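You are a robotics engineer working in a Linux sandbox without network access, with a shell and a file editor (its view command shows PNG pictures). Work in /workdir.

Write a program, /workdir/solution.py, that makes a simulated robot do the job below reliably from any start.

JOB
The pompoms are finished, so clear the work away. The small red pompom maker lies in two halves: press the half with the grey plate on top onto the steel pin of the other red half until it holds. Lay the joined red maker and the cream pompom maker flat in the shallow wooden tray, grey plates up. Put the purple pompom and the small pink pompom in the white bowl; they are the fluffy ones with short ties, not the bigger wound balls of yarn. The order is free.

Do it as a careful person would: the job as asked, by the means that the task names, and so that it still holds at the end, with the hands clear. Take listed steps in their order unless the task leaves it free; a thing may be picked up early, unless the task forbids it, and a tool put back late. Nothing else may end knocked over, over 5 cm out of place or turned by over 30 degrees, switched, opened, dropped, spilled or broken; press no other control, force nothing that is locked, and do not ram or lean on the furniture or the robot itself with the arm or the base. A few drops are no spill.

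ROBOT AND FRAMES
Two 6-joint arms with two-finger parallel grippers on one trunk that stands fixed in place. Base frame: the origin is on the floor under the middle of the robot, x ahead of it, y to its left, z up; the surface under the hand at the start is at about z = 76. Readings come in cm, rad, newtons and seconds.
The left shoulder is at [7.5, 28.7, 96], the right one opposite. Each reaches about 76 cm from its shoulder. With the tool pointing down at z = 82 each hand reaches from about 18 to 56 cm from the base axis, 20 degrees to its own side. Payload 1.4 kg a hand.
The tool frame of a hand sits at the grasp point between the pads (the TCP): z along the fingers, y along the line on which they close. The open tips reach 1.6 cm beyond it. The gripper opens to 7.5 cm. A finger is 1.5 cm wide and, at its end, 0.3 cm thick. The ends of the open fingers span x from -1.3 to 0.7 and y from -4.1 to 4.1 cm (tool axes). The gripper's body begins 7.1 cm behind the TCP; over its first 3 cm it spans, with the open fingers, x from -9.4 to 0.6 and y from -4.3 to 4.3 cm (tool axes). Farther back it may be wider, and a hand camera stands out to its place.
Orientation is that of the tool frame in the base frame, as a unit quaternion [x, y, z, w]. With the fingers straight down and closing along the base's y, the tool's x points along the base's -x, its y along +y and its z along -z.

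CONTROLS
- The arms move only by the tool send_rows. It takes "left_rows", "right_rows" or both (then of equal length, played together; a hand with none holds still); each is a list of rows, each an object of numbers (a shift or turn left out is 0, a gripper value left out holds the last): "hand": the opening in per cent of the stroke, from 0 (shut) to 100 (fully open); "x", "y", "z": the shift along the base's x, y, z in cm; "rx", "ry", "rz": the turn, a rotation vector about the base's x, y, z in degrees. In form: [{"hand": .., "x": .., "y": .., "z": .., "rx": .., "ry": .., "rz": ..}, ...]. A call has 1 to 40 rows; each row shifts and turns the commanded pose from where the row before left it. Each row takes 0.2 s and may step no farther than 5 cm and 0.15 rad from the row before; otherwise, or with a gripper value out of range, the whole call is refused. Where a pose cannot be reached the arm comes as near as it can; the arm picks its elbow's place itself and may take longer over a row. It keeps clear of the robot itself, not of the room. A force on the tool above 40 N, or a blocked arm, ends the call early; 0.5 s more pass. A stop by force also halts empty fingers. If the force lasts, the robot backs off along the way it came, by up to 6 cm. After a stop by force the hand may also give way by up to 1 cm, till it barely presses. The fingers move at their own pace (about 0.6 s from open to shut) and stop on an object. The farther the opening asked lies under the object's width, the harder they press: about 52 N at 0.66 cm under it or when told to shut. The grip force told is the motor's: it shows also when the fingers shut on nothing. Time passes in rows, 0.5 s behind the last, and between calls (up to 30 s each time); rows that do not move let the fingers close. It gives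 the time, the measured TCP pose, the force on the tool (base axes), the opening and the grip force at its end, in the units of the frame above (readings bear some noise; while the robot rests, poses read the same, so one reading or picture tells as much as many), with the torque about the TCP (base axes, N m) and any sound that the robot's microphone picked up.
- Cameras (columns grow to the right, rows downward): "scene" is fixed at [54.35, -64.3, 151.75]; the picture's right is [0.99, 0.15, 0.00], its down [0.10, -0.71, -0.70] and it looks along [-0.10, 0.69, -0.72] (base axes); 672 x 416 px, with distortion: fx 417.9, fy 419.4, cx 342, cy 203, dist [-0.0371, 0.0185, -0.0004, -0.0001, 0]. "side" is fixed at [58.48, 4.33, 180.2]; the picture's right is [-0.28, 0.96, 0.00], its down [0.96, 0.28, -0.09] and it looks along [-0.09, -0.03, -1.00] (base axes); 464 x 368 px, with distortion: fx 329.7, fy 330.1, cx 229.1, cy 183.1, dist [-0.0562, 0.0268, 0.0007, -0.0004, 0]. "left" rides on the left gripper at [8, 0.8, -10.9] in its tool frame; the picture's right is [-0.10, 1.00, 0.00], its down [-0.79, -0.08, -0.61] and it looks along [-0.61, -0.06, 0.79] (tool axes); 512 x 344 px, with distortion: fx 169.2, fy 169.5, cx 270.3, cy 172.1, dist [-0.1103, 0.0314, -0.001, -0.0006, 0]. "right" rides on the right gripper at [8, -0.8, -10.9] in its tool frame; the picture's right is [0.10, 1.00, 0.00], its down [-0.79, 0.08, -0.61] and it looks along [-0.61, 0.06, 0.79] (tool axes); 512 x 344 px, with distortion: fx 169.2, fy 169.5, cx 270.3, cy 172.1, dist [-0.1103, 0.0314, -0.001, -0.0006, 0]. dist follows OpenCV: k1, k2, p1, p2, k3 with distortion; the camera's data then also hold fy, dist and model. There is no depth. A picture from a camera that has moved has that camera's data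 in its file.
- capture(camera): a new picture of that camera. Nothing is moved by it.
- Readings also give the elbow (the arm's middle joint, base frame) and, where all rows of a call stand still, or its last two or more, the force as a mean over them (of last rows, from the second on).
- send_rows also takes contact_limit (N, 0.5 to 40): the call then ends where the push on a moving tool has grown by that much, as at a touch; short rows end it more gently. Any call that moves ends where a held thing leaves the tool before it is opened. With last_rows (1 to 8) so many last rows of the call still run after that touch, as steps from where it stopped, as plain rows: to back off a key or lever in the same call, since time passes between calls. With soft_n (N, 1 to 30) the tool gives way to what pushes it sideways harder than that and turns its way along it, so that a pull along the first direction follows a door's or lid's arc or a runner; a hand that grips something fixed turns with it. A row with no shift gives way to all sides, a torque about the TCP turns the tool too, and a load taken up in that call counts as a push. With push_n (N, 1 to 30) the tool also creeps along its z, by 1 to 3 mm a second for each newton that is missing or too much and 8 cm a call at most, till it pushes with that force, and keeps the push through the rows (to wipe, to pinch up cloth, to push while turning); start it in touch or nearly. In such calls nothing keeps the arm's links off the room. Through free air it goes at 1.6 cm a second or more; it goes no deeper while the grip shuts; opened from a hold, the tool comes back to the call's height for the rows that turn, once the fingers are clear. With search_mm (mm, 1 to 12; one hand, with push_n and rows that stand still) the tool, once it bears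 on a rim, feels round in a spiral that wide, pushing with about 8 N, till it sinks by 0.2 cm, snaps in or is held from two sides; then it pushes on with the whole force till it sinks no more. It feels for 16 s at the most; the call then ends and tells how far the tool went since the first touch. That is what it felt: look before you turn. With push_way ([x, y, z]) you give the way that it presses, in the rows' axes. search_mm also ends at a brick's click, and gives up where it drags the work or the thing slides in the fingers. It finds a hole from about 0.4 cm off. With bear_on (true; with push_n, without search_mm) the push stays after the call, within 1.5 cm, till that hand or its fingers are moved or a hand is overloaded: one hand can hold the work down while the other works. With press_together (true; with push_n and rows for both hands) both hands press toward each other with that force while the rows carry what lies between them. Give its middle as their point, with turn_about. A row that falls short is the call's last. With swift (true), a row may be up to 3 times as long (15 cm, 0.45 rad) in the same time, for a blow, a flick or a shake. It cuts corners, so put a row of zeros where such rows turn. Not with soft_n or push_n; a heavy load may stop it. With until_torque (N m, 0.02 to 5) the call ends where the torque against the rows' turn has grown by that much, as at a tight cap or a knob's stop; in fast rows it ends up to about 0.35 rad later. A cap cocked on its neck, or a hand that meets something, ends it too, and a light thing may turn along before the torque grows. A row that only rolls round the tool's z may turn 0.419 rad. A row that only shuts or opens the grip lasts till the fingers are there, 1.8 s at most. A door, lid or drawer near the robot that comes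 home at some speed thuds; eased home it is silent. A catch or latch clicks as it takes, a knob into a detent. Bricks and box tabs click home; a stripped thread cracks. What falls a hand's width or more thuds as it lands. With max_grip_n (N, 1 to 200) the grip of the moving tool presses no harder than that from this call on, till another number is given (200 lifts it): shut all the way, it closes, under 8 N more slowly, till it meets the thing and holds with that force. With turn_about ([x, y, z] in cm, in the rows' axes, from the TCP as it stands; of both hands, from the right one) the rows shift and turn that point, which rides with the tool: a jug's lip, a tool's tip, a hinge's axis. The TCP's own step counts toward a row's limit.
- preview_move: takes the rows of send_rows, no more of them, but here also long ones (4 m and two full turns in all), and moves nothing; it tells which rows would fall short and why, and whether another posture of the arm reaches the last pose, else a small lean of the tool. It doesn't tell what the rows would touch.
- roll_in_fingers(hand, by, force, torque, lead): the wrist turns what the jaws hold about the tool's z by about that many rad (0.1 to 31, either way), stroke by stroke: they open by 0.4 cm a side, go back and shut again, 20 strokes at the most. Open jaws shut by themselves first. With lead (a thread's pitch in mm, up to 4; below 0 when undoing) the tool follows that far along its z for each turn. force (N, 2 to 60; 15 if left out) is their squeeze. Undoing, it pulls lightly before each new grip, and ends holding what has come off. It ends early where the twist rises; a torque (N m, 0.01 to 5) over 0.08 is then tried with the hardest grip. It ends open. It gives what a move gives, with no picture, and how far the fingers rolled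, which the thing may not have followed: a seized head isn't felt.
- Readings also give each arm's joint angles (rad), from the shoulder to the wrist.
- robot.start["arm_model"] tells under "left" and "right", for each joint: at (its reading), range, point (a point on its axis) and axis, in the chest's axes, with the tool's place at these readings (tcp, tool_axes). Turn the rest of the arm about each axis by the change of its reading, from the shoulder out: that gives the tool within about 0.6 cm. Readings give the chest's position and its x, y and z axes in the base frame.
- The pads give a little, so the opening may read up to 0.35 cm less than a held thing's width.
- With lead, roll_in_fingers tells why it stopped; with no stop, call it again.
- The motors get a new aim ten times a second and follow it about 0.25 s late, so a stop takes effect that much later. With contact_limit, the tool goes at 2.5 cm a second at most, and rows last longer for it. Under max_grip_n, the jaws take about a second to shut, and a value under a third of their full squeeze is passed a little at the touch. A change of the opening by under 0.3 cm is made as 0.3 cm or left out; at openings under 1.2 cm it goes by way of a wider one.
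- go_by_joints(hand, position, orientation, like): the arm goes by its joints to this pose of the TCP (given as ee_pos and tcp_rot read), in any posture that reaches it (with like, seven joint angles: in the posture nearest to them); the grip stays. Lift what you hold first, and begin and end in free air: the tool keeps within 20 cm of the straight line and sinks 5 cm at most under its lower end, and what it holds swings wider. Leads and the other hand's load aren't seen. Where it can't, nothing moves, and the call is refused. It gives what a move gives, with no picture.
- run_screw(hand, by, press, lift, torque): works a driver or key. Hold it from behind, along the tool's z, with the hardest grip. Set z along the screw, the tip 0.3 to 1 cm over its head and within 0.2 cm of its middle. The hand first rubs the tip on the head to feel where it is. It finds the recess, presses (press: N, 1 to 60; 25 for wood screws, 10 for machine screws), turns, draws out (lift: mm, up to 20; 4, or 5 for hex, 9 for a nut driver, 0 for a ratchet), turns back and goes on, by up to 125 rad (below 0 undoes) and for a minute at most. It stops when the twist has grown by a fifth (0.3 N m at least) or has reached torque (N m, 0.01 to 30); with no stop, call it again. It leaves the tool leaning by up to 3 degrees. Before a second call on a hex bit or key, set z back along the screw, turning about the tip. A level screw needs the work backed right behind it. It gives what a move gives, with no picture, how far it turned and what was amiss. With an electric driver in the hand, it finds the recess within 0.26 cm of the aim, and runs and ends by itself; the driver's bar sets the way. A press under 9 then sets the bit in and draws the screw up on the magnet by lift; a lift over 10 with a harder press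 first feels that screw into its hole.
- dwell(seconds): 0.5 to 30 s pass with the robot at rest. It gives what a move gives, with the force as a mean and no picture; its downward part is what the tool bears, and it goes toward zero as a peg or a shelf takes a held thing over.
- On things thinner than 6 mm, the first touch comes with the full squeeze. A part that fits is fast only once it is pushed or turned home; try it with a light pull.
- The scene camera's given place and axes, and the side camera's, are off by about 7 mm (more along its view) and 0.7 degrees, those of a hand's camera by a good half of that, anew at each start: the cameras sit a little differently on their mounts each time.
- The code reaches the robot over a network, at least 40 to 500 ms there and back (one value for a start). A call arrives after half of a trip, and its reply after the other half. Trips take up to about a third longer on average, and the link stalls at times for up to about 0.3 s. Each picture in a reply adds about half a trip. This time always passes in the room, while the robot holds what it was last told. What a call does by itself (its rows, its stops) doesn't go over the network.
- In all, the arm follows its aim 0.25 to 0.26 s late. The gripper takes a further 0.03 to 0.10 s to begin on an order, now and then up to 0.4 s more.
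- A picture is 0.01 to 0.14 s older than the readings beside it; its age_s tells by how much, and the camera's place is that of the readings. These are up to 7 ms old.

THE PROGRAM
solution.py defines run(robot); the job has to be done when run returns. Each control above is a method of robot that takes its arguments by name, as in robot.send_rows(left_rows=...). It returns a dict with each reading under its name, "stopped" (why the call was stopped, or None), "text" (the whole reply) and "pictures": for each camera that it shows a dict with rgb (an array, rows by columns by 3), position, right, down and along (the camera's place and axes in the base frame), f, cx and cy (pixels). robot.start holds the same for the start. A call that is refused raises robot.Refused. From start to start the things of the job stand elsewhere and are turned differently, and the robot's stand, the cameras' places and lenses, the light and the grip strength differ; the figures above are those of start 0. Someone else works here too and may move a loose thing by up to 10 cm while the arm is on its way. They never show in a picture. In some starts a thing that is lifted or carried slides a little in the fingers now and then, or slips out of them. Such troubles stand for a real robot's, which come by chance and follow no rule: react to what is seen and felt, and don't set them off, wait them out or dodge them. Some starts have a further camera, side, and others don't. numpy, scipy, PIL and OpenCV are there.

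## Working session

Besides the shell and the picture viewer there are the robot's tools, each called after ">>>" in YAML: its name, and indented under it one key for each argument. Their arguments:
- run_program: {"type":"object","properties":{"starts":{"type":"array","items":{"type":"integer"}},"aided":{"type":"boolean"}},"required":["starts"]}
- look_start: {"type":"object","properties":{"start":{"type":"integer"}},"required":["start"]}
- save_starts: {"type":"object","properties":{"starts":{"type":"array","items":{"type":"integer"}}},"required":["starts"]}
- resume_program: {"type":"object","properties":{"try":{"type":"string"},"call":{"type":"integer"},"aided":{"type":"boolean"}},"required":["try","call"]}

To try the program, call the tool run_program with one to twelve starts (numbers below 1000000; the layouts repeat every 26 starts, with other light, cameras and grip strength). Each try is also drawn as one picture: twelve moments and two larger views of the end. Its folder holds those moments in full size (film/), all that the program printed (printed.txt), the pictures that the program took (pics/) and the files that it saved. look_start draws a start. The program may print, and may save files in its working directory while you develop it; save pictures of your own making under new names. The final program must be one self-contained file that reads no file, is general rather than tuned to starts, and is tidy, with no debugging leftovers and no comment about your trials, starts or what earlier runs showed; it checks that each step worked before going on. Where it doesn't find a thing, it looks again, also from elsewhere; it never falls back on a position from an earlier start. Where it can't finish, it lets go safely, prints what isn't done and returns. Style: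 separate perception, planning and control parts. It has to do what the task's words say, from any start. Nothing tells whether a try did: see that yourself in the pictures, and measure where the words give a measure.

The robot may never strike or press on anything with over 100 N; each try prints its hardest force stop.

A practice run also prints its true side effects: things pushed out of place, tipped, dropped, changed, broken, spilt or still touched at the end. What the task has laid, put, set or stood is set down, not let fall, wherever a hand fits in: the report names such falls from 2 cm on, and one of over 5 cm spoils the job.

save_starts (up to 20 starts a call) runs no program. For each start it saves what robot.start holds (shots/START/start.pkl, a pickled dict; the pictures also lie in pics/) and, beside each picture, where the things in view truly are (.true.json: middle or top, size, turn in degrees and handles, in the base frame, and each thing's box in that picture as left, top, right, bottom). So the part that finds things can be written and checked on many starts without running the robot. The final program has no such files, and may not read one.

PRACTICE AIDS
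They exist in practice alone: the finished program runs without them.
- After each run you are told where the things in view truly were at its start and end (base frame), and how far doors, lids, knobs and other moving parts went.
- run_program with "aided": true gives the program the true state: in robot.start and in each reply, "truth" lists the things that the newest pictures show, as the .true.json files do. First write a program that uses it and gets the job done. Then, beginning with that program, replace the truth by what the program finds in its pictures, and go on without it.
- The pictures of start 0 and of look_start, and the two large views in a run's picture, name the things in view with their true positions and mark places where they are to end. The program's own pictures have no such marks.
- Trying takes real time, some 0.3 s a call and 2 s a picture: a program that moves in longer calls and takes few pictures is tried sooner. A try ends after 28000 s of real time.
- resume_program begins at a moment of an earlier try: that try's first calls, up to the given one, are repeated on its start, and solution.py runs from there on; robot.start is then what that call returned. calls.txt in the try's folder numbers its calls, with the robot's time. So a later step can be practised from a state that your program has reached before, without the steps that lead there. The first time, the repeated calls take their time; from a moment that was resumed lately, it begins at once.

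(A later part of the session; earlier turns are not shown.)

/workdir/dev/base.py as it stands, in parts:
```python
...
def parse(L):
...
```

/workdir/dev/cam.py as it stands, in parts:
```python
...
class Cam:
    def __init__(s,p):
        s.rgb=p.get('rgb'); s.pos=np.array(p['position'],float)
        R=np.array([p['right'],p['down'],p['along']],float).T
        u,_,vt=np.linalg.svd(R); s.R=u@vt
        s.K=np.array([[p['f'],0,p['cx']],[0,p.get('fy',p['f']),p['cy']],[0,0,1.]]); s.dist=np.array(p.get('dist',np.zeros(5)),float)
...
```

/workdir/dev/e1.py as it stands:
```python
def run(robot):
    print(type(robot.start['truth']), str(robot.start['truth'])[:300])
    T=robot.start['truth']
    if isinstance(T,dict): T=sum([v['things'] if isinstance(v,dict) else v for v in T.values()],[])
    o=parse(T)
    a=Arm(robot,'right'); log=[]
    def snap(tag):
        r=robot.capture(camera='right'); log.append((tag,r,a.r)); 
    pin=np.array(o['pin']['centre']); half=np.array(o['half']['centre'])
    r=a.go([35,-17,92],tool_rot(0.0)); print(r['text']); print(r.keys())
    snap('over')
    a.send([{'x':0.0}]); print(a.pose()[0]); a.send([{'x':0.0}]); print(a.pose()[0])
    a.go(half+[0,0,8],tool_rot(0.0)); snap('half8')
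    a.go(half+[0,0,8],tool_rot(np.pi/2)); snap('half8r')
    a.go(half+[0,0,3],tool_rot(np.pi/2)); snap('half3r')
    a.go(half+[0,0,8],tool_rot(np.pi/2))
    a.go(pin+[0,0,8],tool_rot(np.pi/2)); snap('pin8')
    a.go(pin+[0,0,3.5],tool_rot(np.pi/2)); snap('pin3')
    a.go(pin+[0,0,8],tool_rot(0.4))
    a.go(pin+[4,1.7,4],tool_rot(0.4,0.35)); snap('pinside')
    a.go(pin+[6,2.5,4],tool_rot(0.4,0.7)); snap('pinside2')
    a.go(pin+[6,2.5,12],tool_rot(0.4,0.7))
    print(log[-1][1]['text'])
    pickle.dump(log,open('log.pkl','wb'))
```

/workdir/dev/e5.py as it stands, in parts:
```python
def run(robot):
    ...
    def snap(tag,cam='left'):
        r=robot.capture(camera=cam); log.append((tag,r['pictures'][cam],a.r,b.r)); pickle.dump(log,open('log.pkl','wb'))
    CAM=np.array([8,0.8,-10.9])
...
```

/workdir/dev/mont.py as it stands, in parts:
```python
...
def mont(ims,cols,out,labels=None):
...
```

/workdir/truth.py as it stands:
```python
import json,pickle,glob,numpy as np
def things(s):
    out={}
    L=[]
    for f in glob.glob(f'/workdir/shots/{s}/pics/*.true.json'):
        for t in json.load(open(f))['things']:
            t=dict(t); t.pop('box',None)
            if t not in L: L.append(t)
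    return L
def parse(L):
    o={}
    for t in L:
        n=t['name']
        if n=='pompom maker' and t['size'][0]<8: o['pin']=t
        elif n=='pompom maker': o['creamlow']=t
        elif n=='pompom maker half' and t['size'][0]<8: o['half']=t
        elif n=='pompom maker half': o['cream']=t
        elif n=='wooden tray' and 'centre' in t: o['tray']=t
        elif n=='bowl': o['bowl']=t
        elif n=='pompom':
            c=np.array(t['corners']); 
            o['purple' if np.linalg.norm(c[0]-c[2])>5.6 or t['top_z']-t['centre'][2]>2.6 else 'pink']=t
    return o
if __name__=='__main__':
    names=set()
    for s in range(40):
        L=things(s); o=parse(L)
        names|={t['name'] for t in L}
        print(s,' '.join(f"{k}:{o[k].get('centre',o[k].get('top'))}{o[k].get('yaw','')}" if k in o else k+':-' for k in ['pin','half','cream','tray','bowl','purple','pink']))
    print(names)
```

View /workdir/v/a.png

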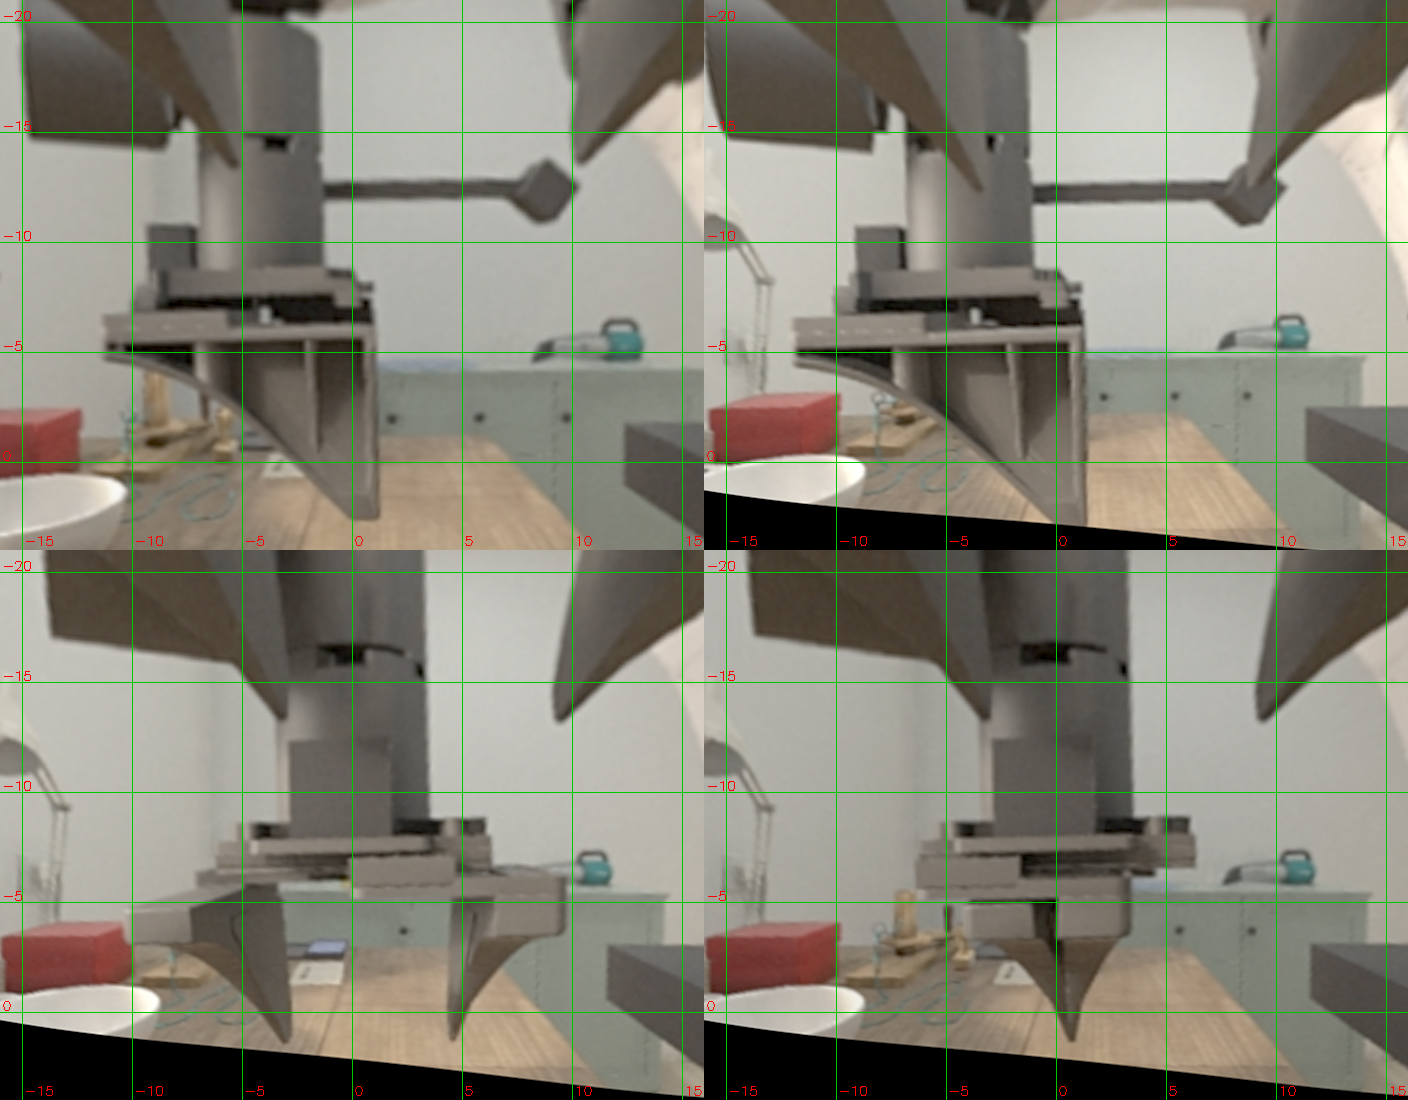

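```bash
cd /workdir; cat > dev/eng0.py <<'E'
import numpy as np, cv2
from scipy.spatial.transform import Rotation as Rot
TABLE_Z=76.0
def rotv(v): return cv2.Rodrigues(np.asarray(v,float))[0]
def rotz(a): return rotv([0,0,a])
class View:
    def __init__(s,p):
        s.pos=np.array(p['position'],float)
        u,_,vt=np.linalg.svd(np.array([p['right'],p['down'],p['along']],float).T); s.R=u@vt
        s.K=np.array([[p['f'],0,p['cx']],[0,p.get('fy',p['f']),p['cy']],[0,0,1.]]); s.dist=np.array(p.get('dist',np.zeros(5)),float)
        s.rgb=p['rgb']; s.h,s.w=s.rgb.shape[:2]
        g=np.stack(np.meshgrid(np.arange(2,s.w,5.),np.arange(2,s.h,5.)),-1).reshape(-1,2)
        c=s.rgb[g[:,1].astype(int),g[:,0].astype(int)].astype(float)+1
        d=s.rays(g); P=s.on_plane(g,TABLE_Z)
        ok=(d[:,2]<0)&(P[:,0]>25)&(P[:,0]<80)&(np.abs(P[:,1])<45)&(c[:,0]>1.12*c[:,2])&(c.max(1)<245)&(c.mean(1)>55)
        c=c[ok]
        wood=np.median(c/c.mean(1,keepdims=True),0)*np.median(c.mean(1)); s.wood=wood
        n=(s.rgb/wood).astype(np.float32)
        s.ch=np.dstack([n.mean(2),n[...,0]-n[...,1],n[...,2]-n[...,0]])
    def project(s,P):
        Pc=(np.asarray(P,float)-s.pos)@s.R
        z=np.maximum(Pc[...,2],1e-3); x=Pc[...,0]/z; y=Pc[...,1]/z
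        k1,k2,p1,p2,k3=s.dist; r2=x*x+y*y; g=1+r2*(k1+r2*(k2+r2*k3))
        return np.stack([s.K[0,0]*(x*g+2*p1*x*y+p2*(r2+2*x*x))+s.K[0,2],s.K[1,1]*(y*g+p1*(r2+2*y*y)+2*p2*x*y)+s.K[1,2]],-1)
    def rays(s,uv):
        uv=np.asarray(uv,float); n=cv2.undistortPointsIter(uv.reshape(-1,1,2),s.K,s.dist,None,None,(3,30,1e-9)).reshape(-1,2)
        return (np.c_[n,np.ones(len(n))]@s.R.T).reshape(uv.shape[:-1]+(3,))
    def on_plane(s,uv,z):
        d=s.rays(uv); return s.pos+d*((z-s.pos[2])/d[...,2])[...,None]
    def sample(s,uv):
        uv=uv.astype(np.float32)
        return cv2.remap(s.ch,uv[...,0],uv[...,1],cv2.INTER_CUBIC,borderMode=cv2.BORDER_REPLICATE)

def circle(r,z,x=0,y=0,n=24):
    a=np.arange(n)*2*np.pi/n
    return np.c_[x+r*np.cos(a),y+r*np.sin(a),np.full(n,z)]
def lathe(profile,x=0,y=0,n=24): return np.vstack([circle(r,z,x,y,n) for r,z in profile])
def prism(xy,z0,z1): return np.array([[x,y,z] for x,y in xy for z in (z0,z1)],float)
def both(p): return [p,p*[-1,-1,1]]

def hull(uv):
    i=cv2.convexHull(uv.astype(np.float32),returnPoints=False).ravel()
    a=uv[i]; e=np.roll(a,-1,0)-a; L=np.linalg.norm(e,axis=1)+1e-9
    n=np.c_[e[:,1],-e[:,0]]/L[:,None]
    return i,L,n,(n*a).sum(1)
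def outside(h,uv): return (uv@h[2].T-h[3]).max(1)

def samples(view,R,t,pieces,spacing=1.5):
    H=[hull(view.project(p@R.T+t)) for p in pieces]; out=[]
    for k,(i,L,n,_) in enumerate(H):
        c=np.r_[0,np.cumsum(L)]; m=max(6,int(c[-1]/spacing)); s=(np.arange(m)+.5)*c[-1]/m
        e=np.searchsorted(c,s)-1; f=(s-c[e])/L[e]
        out.append((i[e],np.roll(i,-1)[e],f,n[e]))
    return H,out

def edges(view,uv,n,mix,reach):
    s=np.arange(-reach-1.5,reach+1.51,0.5)
    prof=np.einsum('nsc,nc->ns',view.sample(uv[:,None]+s[None,:,None]*n[:,None]),mix)
    g=prof[:,:-2]-prof[:,2:]; s=s[1:-1]
    k=2+np.argmax((g*np.exp(-0.5*(s/reach)**2))[:,2:-2],1); r=np.arange(len(uv))
    w=np.maximum(np.stack([g[r,k+d] for d in (-2,-1,0,1,2)],1)-0.35*g[r,k][:,None],0)+1e-9
    return s[k]+w@np.array([-1,-.5,0,.5,1])/w.sum(1),np.maximum(g[r,k],0)
E
cat > dev/shape.py <<'E'
import sys,pickle,glob; sys.path.insert(0,'/workdir/dev')
from eng0 import *; from mont import mont
from scipy.optimize import least_squares
P0=dict(R=2.25,zl=0.8,zu=1.1,rt=1.55,sq=0.707,wall=0.25,wz0=0.3,wz1=1.5,hr=0.5,hz0=0.25,hz1=1.6,tx=4.4,ty=0.65,tz0=0.7,tz1=1.5,disc=1.65,dz=0.15,dz0=0.03,bar=0.55,bz=0.25,hole=0.24,holer=1.15,holea=0.66,eye=0.88,eyez=1.4,riv=0.22,bias=0.0,rivz=1.6)
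def model(p,up):
    g=lambda k:p[k]
    ring=lathe([(g('R'),g('zl')),(g('R'),g('zu'))]+[(g('rt')+(g('R')-g('rt'))*np.cos(a)**(g('sq')/.707),g('zu')+(1.6-g('zu'))*np.sin(a)**(g('sq')/.707)) for a in (.3,.6,.9,1.2,1.5)],n=64)
    w=g('wall')
    red=[ring]+both(prism([(2,-w),(2,w),(3.1,-w),(3.1,w)],g('wz0'),g('wz1')))+both(lathe([(g('hr'),g('hz0')),(g('hr'),g('hz1'))],3.25))+both(prism([(3.6,.35),(3.6,.5),(g('tx'),g('ty')-.07),(g('tx'),g('ty')+.07)],g('tz0'),g('tz1')))
    b=[(g('bar'),0),(g('bar'),g('bz'))]
    grey=[lathe([(g('disc'),g('dz0')),(g('disc'),g('dz'))],n=48),np.vstack([lathe(b,3.25),lathe(b,-3.25)])]
    if up:
        holes=[circle(g('hole'),g('dz0'),g('holer')*np.cos(a),g('holer')*np.sin(a)) for s in (1,-1) for a in s*np.pi/2+np.array([-1,0,1])*g('holea')]
        riv=both(circle(g('riv'),-0.03,3.25))
        L=[('red',x) for x in red]+[('grey',x) for x in grey]+[('hole',x) for x in holes]+[('riv',x) for x in riv]
        return [(k,x*[1,1,-1]+[0,0,1.6]) for k,x in L]
    return [('red',x) for x in red]+[('eye',circle(g('eye'),g('eyez'),n=32))]+[('pinriv',x) for x in both(circle(g('riv'),g('rivz'),3.25))]
MIX=dict(red=(0,1,0),eye=(0,-1,0),pinriv=(0,-1,0),greyred=(0,-1,0),grey=(0,0,1),hole=(-1,0,0),riv=(1,0,0))
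def corr(v,R,t,M,reach):
    H,S=samples(v,R,t,[x for _,x in M]); rows=[]
    for k,((kind,X),(i,j,f,n)) in enumerate(zip(M,S)):
        uv=v.project((X[i]*(1-f[:,None])+X[j]*f[:,None])@R.T+t)
        def dist(kd): 
            d=[outside(H[m],uv) for m in range(len(M)) if m!=k and M[m][0]==kd]
            return np.min(d,0) if d else np.full(len(uv),99.)
        dr,dg=dist('red'),dist('grey'); ok=(uv>3).all(1)&(uv[:,0]<v.w-3)&(uv[:,1]<v.h-3)
        mix=np.tile(MIX[kind],(len(uv),1)).astype(float)
        if kind=='red': ok&=(dr>0.7)&(dg>2)
        if kind=='grey': ok&=(dg>1)&((dr<-1.5)|(dr>1.5)); mix[dr<0]=(0,-.5,1)
        if not ok.any(): continue
        s,g=edges(v,uv[ok],n[ok],mix[ok],reach)
        rows.append((k,i[ok],j[ok],f[ok],n[ok],uv[ok]+s[:,None]*n[ok],np.minimum(g/0.12,1)))
    return rows
def resid(v,R,t,M,rows,bias=0):
    return np.concatenate([w*(((v.project((M[k][1][i]*(1-f[:,None])+M[k][1][j]*f[:,None])@R.T+t)-e)*n).sum(1)+(bias if M[k][0]=='red' else 0)) for k,i,j,f,n,e,w in rows])
def fit(v,R,t,M,reaches=(8,6,4,3,2,2),bias=0):
    R0,t0=R,t
    for k,re in enumerate(reaches):
        rows=corr(v,R,t,M,re); pw=10 if re>4 else 0.5
        f=lambda x:np.r_[resid(v,rotv(x[:3])@R,t+x[3:],M,rows,bias),pw*10*(rotv(x[:3])@R)[:2,2],pw*(t[2]+x[5]-t0[2])]
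        x=least_squares(f,np.zeros(6),loss='soft_l1',f_scale=re/4,max_nfev=6).x; R=rotv(x[:3])@R; t=t+x[3:]
    return R,t,resid(v,R,t,M,rows,bias)
def draw(v,R,t,M,Z=None,n=440):
    uv=v.project(np.vstack([x for _,x in M])@R.T+t); c=(uv.min(0)+uv.max(0))/2; Z=n/(np.ptp(uv,axis=0).max()+10)
    A=np.array([[Z,0,n/2-Z*c[0]],[0,Z,n/2-Z*c[1]]]); im=cv2.warpAffine(v.rgb[...,::-1].copy(),A,(n,n),flags=cv2.INTER_CUBIC)
    for k,i,j,f,nn,e,w in corr(v,R,t,M,2):
        q=v.project((M[k][1][i]*(1-f[:,None])+M[k][1][j]*f[:,None])@R.T+t)
        for a,b,ww in zip(q,e,w):
            cv2.circle(im,tuple(np.round(A@np.r_[a,1]).astype(int)),1,(0,255,0),-1)
            if ww>.5: cv2.circle(im,tuple(np.round(A@np.r_[b,1]).astype(int)),0,(255,255,0),-1)
    return im[::-1,::-1]
def load():
    D=[]
    L={l[0]:l[1]['pictures']['right'] for l in pickle.load(open('/workdir/runs/003_start1/log.pkl','rb'))}
    L.update({l[0]:l[1] for l in pickle.load(open('/workdir/runs/004_start1/log.pkl','rb'))})
    for k in ('pinside','pinside2','pin1','pinb1','pin3','pin8'): D.append([k,View(L[k]),False,rotz(np.radians(98)),np.array([39.1,-7.9,76])])
    for k in ('half1','halfb1','down','pre','half3r','half8'): D.append([k,View(L[k]),True,rotz(np.radians(90)),np.array([46,-22,76.])])
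    return D
if __name__=='__main__':
    D=load(); p=dict(P0)
    for d in D:
        v=d[1]; M=model(p,d[2])
        c=v.project(d[4]+[0,0,1]); yy,xx=np.nonzero(v.ch[...,1]>0.25); m=np.hypot(xx-c[0],yy-c[1])<v.K[0,0]*3.2/np.linalg.norm(d[4]-v.pos)*1.2
        if not d[2]: d[4]=v.on_plane(np.array([xx[m].mean(),yy[m].mean()]),77.1)-[0,0,1.1]
        d[3],d[4],r=fit(v,d[3],d[4],M)
    keys=list(p)
    for it in range(4):
        C=[corr(d[1],d[3],d[4],model(p,d[2]),2.5) for d in D]
        def f(x):
            q={k:p[k]+x[i] for i,k in enumerate(keys)}; MM={u:model(q,u) for u in (True,False)}; y=x[len(keys):].reshape(-1,6)
            return np.concatenate([resid(d[1],rotv(z[:3])@d[3],d[4]+z[3:],MM[d[2]],c,q['bias']) for d,c,z in zip(D,C,y)]+[[(q[k]-P0[k])*5 for k in keys]])
        x=least_squares(f,np.zeros(len(keys)+6*len(D)),loss='soft_l1',f_scale=0.3,max_nfev=5).x
        p={k:p[k]+x[i] for i,k in enumerate(keys)}
        for d,z in zip(D,x[len(keys):].reshape(-1,6)): d[3]=rotv(z[:3])@d[3]; d[4]=d[4]+z[3:]
    print({k:round(float(x),3) for k,x in p.items()})
    for d in D:
        r=resid(d[1],d[3],d[4],model(p,d[2]),corr(d[1],d[3],d[4],model(p,d[2]),2),p['bias'])
        print(d[0],d[4].round(2),np.degrees(d[3][:2,2]).round(2),np.degrees(np.arctan2(d[3][1,0],d[3][0,0])).round(1),np.median(np.abs(r)).round(2),r.std().round(2))
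    mont([draw(d[1],d[3],d[4],model(p,d[2])) for d in [D[i] for i in (1,2,4,6,7,8)]],3,'/workdir/v/a.png')
    pickle.dump(p,open('/workdir/dev/shape.pkl','wb'))
E
time python3 dev/shape.py
```

```text
{'R': 2.28, 'zl': 0.793, 'zu': 1.38, 'rt': 1.557, 'sq': 0.58, 'wall': 0.307, 'wz0': 0.24, 'wz1': 1.457, 'hr': 0.491, 'hz0': 0.217, 'hz1': 1.501, 'tx': 4.275, 'ty': 0.717, 'tz0': 0.317, 'tz1': 1.458, 'disc': 1.68, 'dz': 0.068, 'dz0': 0.046, 'bar': 0.538, 'bz': 0.291, 'hole': 0.236, 'holer': 1.191, 'holea': 0.694, 'eye': 0.874, 'eyez': 1.388, 'riv': 0.185, 'bias': 0.18, 'rivz': 1.484}
pinside [39.46 -8.22 75.99] [0.33 2.26] 100.2 0.23 0.41
pinside2 [39.42 -8.07 75.91] [-7.77  4.38] 92.2 0.19 0.69
pin1 [39.38 -8.36 76.  ] [0.51 2.7 ] 99.5 0.27 0.54
pinb1 [39.65 -7.95 76.04] [-0.39  2.15] 100.2 0.22 0.69
pin3 [39.4  -7.74 75.84] [-0.23  1.29] 100.8 0.2 0.37
pin8 [39.38 -7.9  75.92] [0.38 2.58] 100.8 0.2 0.38
half1 [ 46.5  -22.25  75.78] [0.99 1.99] 91.6 0.22 0.41
halfb1 [ 46.55 -22.06  75.76] [0.56 1.41] 91.8 0.23 0.49
down [ 46.21 -21.77  75.58] [0.35 1.71] 92.7 0.23 0.4
pre [ 46.22 -21.77  75.64] [-0.15  2.26] 93.0 0.19 0.4
half3r [ 46.2  -21.76  75.66] [0.06 2.18] 92.8 0.21 0.42
half8 [ 45.85 -22.44  75.81] [2.06 0.84] 92.7 0.21 0.41
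real	0m15.010s
user	0m14.464s
sys	0m0.355s
```

View /workdir/v/a.png

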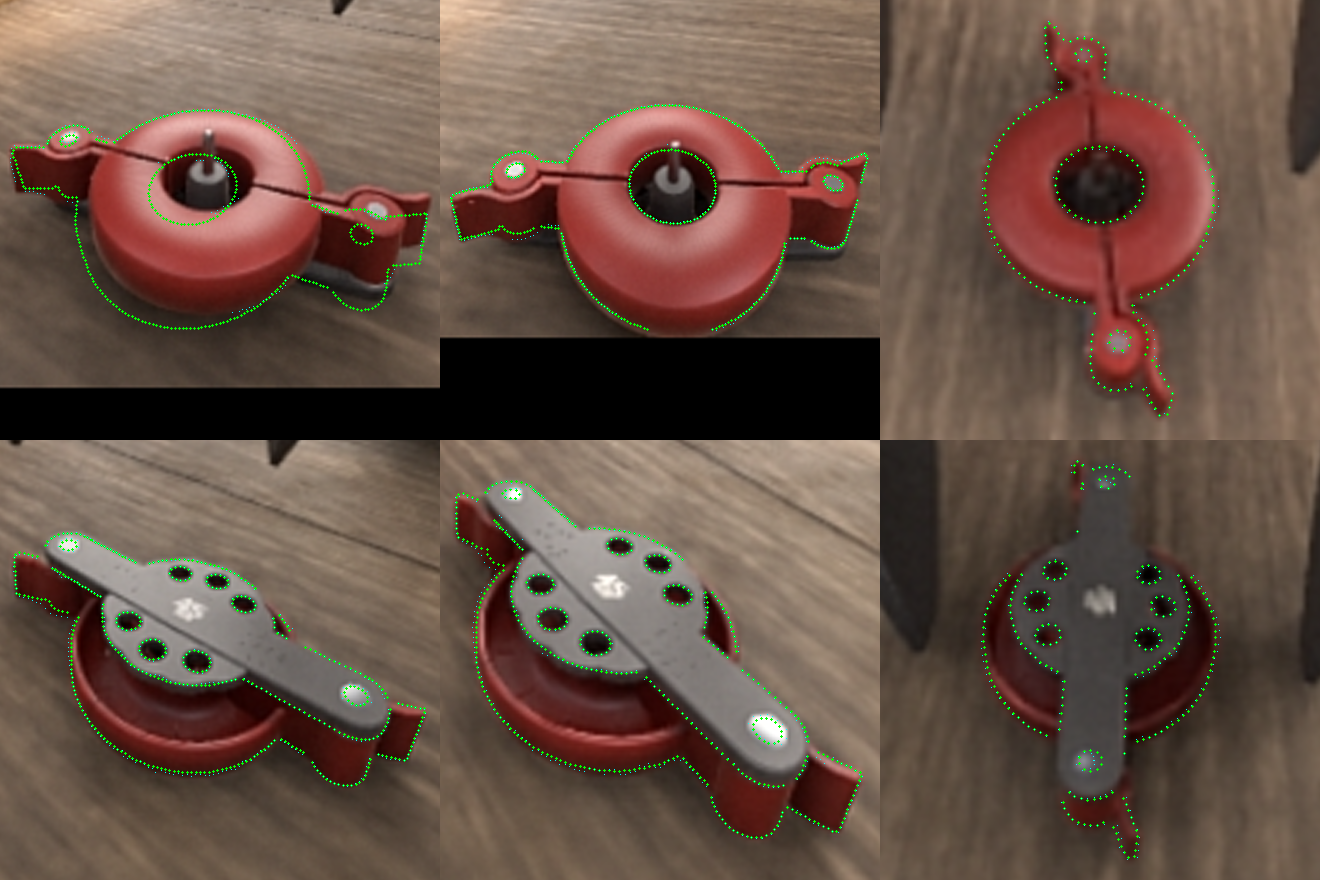

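```bash
cd /workdir; cat > dev/t1.py <<'E'
import sys,pickle; sys.path.insert(0,'/workdir/dev')
from eng0 import *; from mont import mont
ims=[]
for s,cam in [(1,'scene'),(5,'scene'),(14,'scene'),(8,'side')]:
    v=View(pickle.load(open(f'shots/{s}/start.pkl','rb'))['pictures'][cam])
    X,Y=np.meshgrid(np.arange(90,15,-.25),np.arange(75,-50,-.25),indexing='ij')
    uv=v.project(np.dstack([X,Y,np.full_like(X,78.)])); c=v.sample(uv)
    rgb=cv2.remap(v.rgb[...,::-1].copy(),*uv.astype(np.float32).transpose(2,0,1),cv2.INTER_CUBIC)
    L=c[...,0]+0.15
    ims+=[rgb,np.clip(128+c[...,1]/L*500,0,255).astype(np.uint8),np.clip(128+c[...,2]/L*300,0,255).astype(np.uint8)]
    print(v.wood)
mont(ims,3,'v/a.png')
E
python3 dev/t1.py
```

```text
[170.4626506  143.01144165 120.49357326]
[118.71724138 100.66666667  82.7133758 ]
[123.62569061 112.18445122  95.98989899]
[144.05238095 119.68639053  94.47222222]
```

View /workdir/v/a.png

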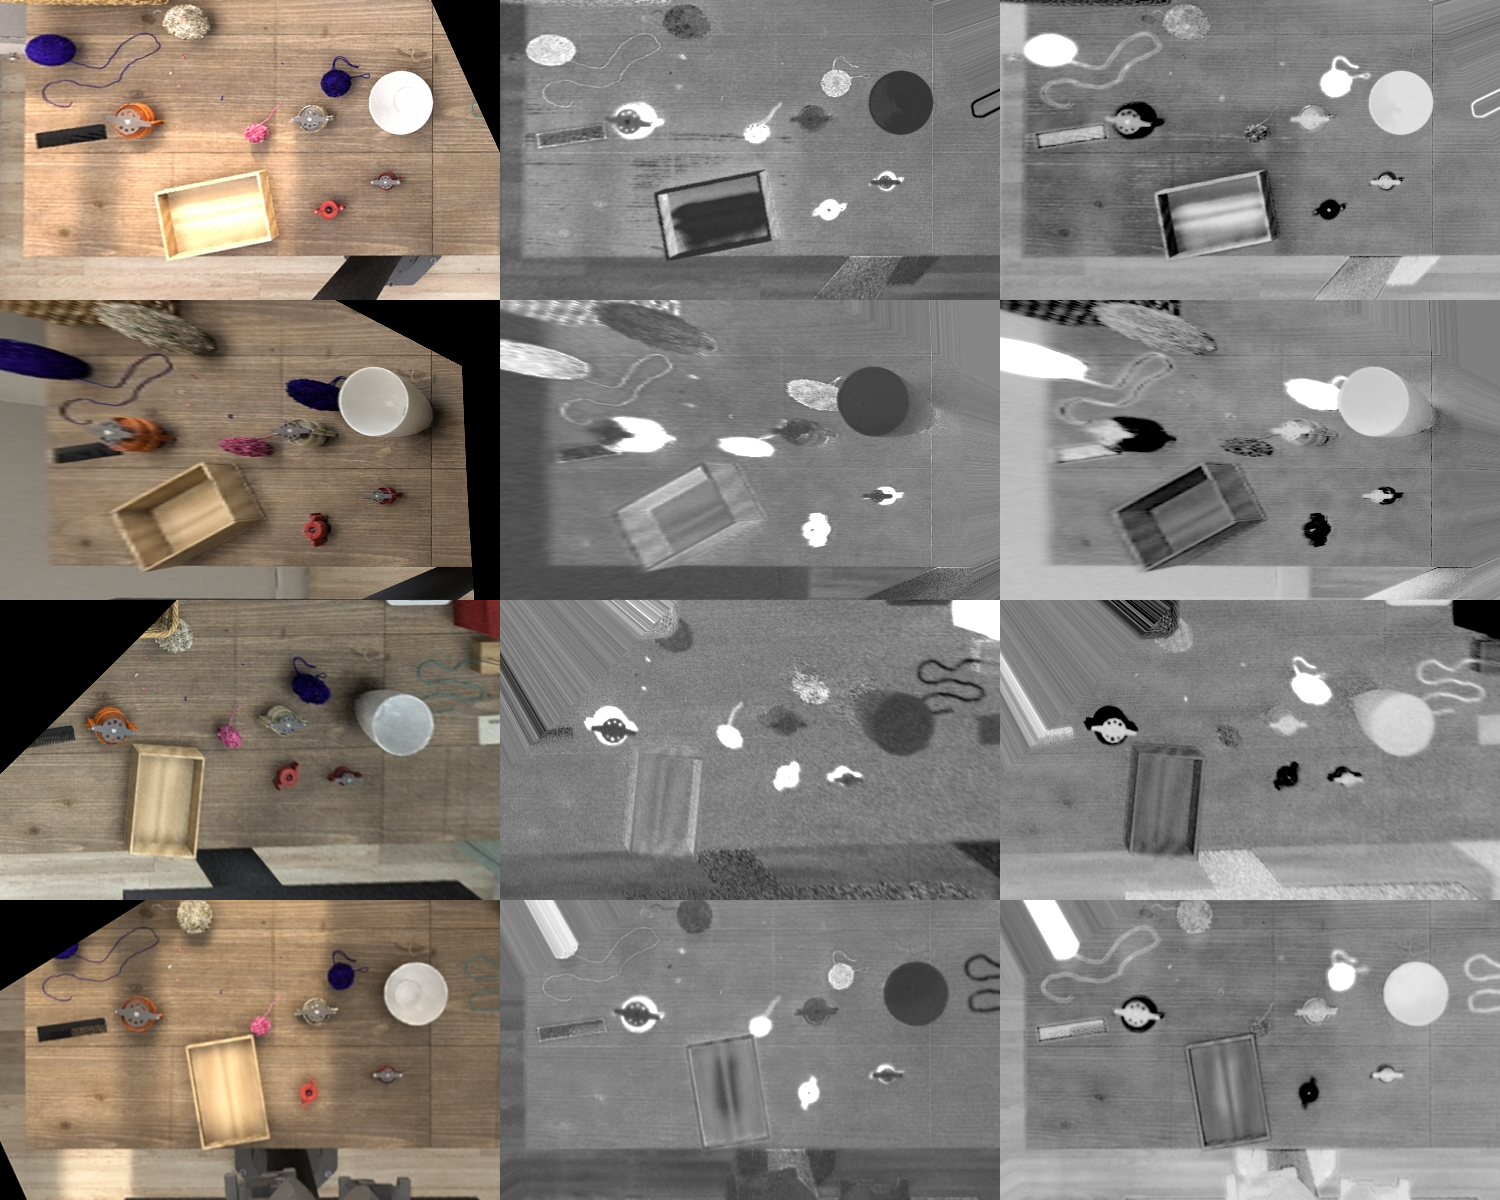

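```bash
cd /workdir; cat > dev/t2.py <<'E'
import sys,pickle,json; sys.path.insert(0,'/workdir/dev')
from eng0 import *; from mont import mont; from base import parse
import collections
S=collections.defaultdict(list); ims=[]
for s in range(40):
    st=pickle.load(open(f'shots/{s}/start.pkl','rb'))
    for cam in ('scene','side'):
        v=View(st['pictures'][cam]); T=json.load(open(f'shots/{s}/pics/000_{cam}.true.json'))['things']; o=parse(T)
        n=v.rgb/v.wood; L=n.mean(2)+0.15; F=np.dstack([n.mean(2),(n[...,0]-n[...,1])/L,(n[...,2]-n[...,1])/L])
        for t in T:
            if t['name']=='cereal bowl' and s<12: print(t)
        def box(t,f):
            l,tp,r,b=t['box']; cx,cy=(l+r)/2,(tp+b)/2; w,h=(r-l)*f/2,(b-tp)*f/2
            return F[max(0,int(cy-h)):int(cy+h)+1,max(0,int(cx-w)):int(cx+w)+1].reshape(-1,3)
        for k in ('pin','half','pink','purple','cream','tray'):
            if k in o:
                B=box(o[k],0.6 if k!='half' else 1.3)
                if k in('pin','half'): B=B[B[:,1]>np.percentile(B[:,1],70 if k=='pin' else 88)]
                if len(B): S[k].append(np.median(B,0))
        for t in T:
            if t['name'].startswith('orange'):
                B=box(t,1); S['orange'].append(np.median(B[B[:,1]>np.percentile(B[:,1],75)],0))
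        if 'bowl' in o:
            u=v.project(np.array(o['bowl']['top'])+[0,0,4]).astype(int); S['bowl'].append(np.median(F[u[1]-8:u[1]+8,u[0]-8:u[0]+8].reshape(-1,3),0))
        if cam=='scene':
            m=(F[...,2]>0.6).astype(np.uint8); nn,lab,stt,cen=cv2.connectedComponentsWithStats(m)
            dt=cv2.distanceTransform(m,cv2.DIST_L2,5); out=[]
            for i in range(1,nn):
                d=np.where(lab==i,dt,0); y,x=np.unravel_index(d.argmax(),d.shape)
                if d.max()>6:
                    P=v.on_plane(np.array([x,y],float),79); out.append((P[:2].round().tolist(),round(d.max()*((P-v.pos)@v.R[:,2])/v.K[0,0],2)))
            if s<14: print(s,out)
for k,x in S.items():
    x=np.array(x); print(k,len(x),*[np.nanpercentile(x[:,i],[0,5,50,95,100]).round(2) for i in range(3)])
E
python3 dev/t2.py 2>&1 | grep -v Warn
```

```text
0 [([78.0, 63.0], np.float64(3.55)), ([70.0, -6.0], np.float64(3.04))]
1 [([78.0, 61.0], np.float64(3.84)), ([69.0, -9.0], np.float64(3.13))]
2 [([47.0, -77.0], np.float64(2.58)), ([59.0, -9.0], np.float64(3.02))]
3 [([75.0, 62.0], np.float64(2.88)), ([67.0, -10.0], np.float64(3.18))]
4 [([73.0, 70.0], np.float64(3.69)), ([65.0, 0.0], np.float64(3.12))]
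5 [([186.0, 476.0], np.float64(8.6)), ([75.0, 64.0], np.float64(3.46)), ([66.0, -6.0], np.float64(2.33))]
6 [([75.0, 67.0], np.float64(3.73)), ([68.0, -4.0], np.float64(3.14))]
7 [([102.0, 178.0], np.float64(4.31)), ([72.0, 57.0], np.float64(3.6)), ([65.0, -12.0], np.float64(3.09))]
8 [([80.0, 59.0], np.float64(3.66)), ([71.0, -11.0], np.float64(3.11))]
9 [([79.0, 64.0], np.float64(2.94)), ([71.0, -9.0], np.float64(3.19))]
Traceback (most recent call last):
  File "/workdir/dev/t2.py", line 22, in <module>
    B=box(t,1); S['orange'].append(np.median(B[B[:,1]>np.percentile(B[:,1],75)],0))
  File "/workdir/dev/t2.py", line 13, in box
    l,tp,r,b=t['box']; cx,cy=(l+r)/2,(tp+b)/2; w,h=(r-l)*f/2,(b-tp)*f/2
             ~^^^^^^^
KeyError: 'box'
```

```bash
cd /workdir; sed -i "s/            l,tp,r,b=t\['box'\];/            if 'box' not in t: return np.full((4,3),np.nan)\n            l,tp,r,b=t['box'];/; s/if s<14: print(s,out)/pass/" dev/t2.py; python3 dev/t2.py 2>&1 | grep -v -e Warn -e '^  '; grep -l "cereal bowl" shots/*/pics/*.true.json | head -3; python3 -c "
from truth import *
for s in range(40):
    for t in things(s):
        if t['name'] in('cereal bowl','comb','index card') or t['name'].startswith('orange') or (t['name'].startswith('pompom maker') and t['size'][0]>10): print(s,t)
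" | awk '!s[$3$4]++'
```

```text
pin 80 [0.34 0.37 0.63 0.87 1.03] [0.54 0.59 0.7  0.86 0.94] [-0.01 -0.    0.05  0.08  0.1 ]
half 80 [0.22 0.26 0.47 0.6  0.65] [0.15 0.2  0.34 0.68 0.73] [-0.06 -0.03  0.04  0.07  0.08]
pink 80 [0.73 0.86 1.01 1.27 1.4 ] [0.37 0.45 0.49 0.52 0.56] [0.32 0.36 0.39 0.41 0.43]
purple 80 [0.16 0.22 0.27 0.31 0.33] [0.11 0.13 0.15 0.17 0.17] [1.14 1.2  1.28 1.34 1.35]
cream 76 [0.87 0.92 0.98 1.15 1.25] [-0.12 -0.11 -0.09 -0.08 -0.08] [0.11 0.12 0.14 0.17 0.18]
tray 80 [1.24 1.33 1.5  1.84 1.93] [-0.15 -0.07 -0.    0.01  0.03] [-0.1  -0.09 -0.06 -0.02  0.06]
bowl 80 [1.49 1.67 1.9  2.1  2.17] [-0.16 -0.14 -0.13 -0.12 -0.1 ] [0.14 0.15 0.18 0.2  0.27]
orange 8 [0.55 0.57 0.73 0.79 0.8 ] [0.27 0.28 0.38 0.48 0.49] [-0.32 -0.31 -0.21 -0.12 -0.11]
shots/13/pics/000_left.true.json
shots/13/pics/000_right.true.json
shots/13/pics/000_scene.true.json
4 {'name': 'index card', 'centre': [52.5, -55.5, 76.1], 'size': [12.7, 7.6, 0.2], 'yaw': -87.0, 'tilt': 0, 'foot_top_z': [76.0, 76.2]}
9 {'name': 'orange first upper arch', 'centre': [59.9, 40.4, 78.1], 'handles': [[58.1, 43.1, 78.1]], 'moves': 'turns', 'axis': [0.0, 0.0, 1.0], 'pivot': [60.8, 35.3, 78.1], 'now': 0.0, 'shut_open': [0.0, 180.0]}
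13 {'name': 'cereal bowl', 'centre': [59.0, -19.0, 79.4], 'size': [15.0, 14.8, 6.8], 'yaw': 100.0, 'tilt': 0, 'foot_top_z': [76.0, 82.8]}
35 {'name': 'comb', 'centre': [57.5, 58.0, 76.2], 'size': [17.5, 4.0, 0.4], 'yaw': -82.0, 'tilt': 0, 'foot_top_z': [76.0, 76.4]}
35 {'name': 'pompom maker half', 'centre': [61.5, 40.5, 78.5], 'size': [11.6, 6.2, 1.6], 'yaw': -98.0, 'tilt': 0, 'foot_top_z': [77.7, 79.3]}
```

```bash
cd /workdir; mkdir -p src; cat > src/a_geometry.py <<'E'
"""Clear the pompom work away: join the red maker, lay both makers in the tray, put both pompoms in the bowl.

The parts are geometry, shapes, perception, planning, control and the job itself. Lengths are in cm, angles in rad.
"""
import itertools
from dataclasses import dataclass, field

import cv2
import numpy as np
from scipy.spatial.transform import Rotation

TABLE_Z = 76.0
UP = np.array([0.0, 0.0, 1.0])
SIDES = ("right", "left")


# ======================================================================================================== geometry

def rotation(vector):
    return cv2.Rodrigues(np.asarray(vector, float))[0]


def rotation_vector(matrix):
    return Rotation.from_matrix(matrix).as_rotvec()


def wrap(angle, period=2 * np.pi):
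    return (angle + period / 2) % period - period / 2


def length(vector):
    return np.linalg.norm(vector, axis=-1)


def heading(vector):
    return np.arctan2(vector[..., 1], vector[..., 0])


def along(angle):
    return np.array([np.cos(angle), np.sin(angle), 0.0])


def uprighting(normal):
    """The least rotation that turns the normal straight up."""
    axis = np.cross(normal, UP)
    return rotation(axis * np.arctan2(length(axis), normal[2]) / (length(axis) + 1e-12))


@dataclass(frozen=True)
class Pose:
    rot: np.ndarray
    pos: np.ndarray

    @staticmethod
    def flat(x, y, z, yaw=0.0):
        return Pose(rotation(yaw * UP), np.array([x, y, z], float))

    def __call__(self, points):
        return np.asarray(points, float) @ self.rot.T + self.pos

    def __matmul__(self, other):
        return Pose(self.rot @ other.rot, self(other.pos))

    def inverse(self):
        return Pose(self.rot.T, -self.rot.T @ self.pos)

    def shifted(self, step):
        return Pose(self.rot, self.pos + step)

    def turned(self, matrix, about=None):
        about = self.pos if about is None else about
        return Pose(matrix @ self.rot, about + matrix @ (self.pos - about))

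    @property
    def normal(self):
        return self.rot[:, 2]

    @property
    def yaw(self):
        return heading(self.rot[:, 0])

    @property
    def tilt(self):
        return np.arccos(np.clip(self.rot[2, 2], -1, 1))


E
cat > dev/fing.py <<'E'
import sys,pickle; sys.path.insert(0,'/workdir/dev')
from eng0 import *; from mont import mont
ims=[]
for s in range(4):
    st=pickle.load(open(f'shots/{s}/start.pkl','rb'))
    for side in ('left','right'):
        v=View(st['pictures'][side]); p=np.array(st[side+'_ee_pos']);R=Rot.from_quat(st[side+'_tcp_rot']).as_matrix()
        Z=5; x0,y0=195,130
        im=cv2.resize(v.rgb[y0:y0+85,x0:x0+150,::-1],None,fx=Z,fy=Z,interpolation=cv2.INTER_CUBIC)
        im=(255*(im/255.)**0.7).astype(np.uint8)
        for sg in (1,-1):
            for q in [(0.6,0,1.6),(-0.4,0,1.6),(0.6,0.3,1.6),(0.6,0,0),(0.6,0.8,0),(-1.7,0,0),(-4,0,-2),(0.6,1.5,-2),(0.6,0,-2)]:
                u=(v.project(p+R@[q[0],sg*(3.75+q[1]),q[2]])-[x0,y0]+.5)*Z
                cv2.circle(im,tuple(u.astype(int)),2,(0,255,0),-1)
        ims.append(im)
mont(ims[:4],2,'v/a.png')
E
python3 dev/fing.py
```

```text
(no output)
```

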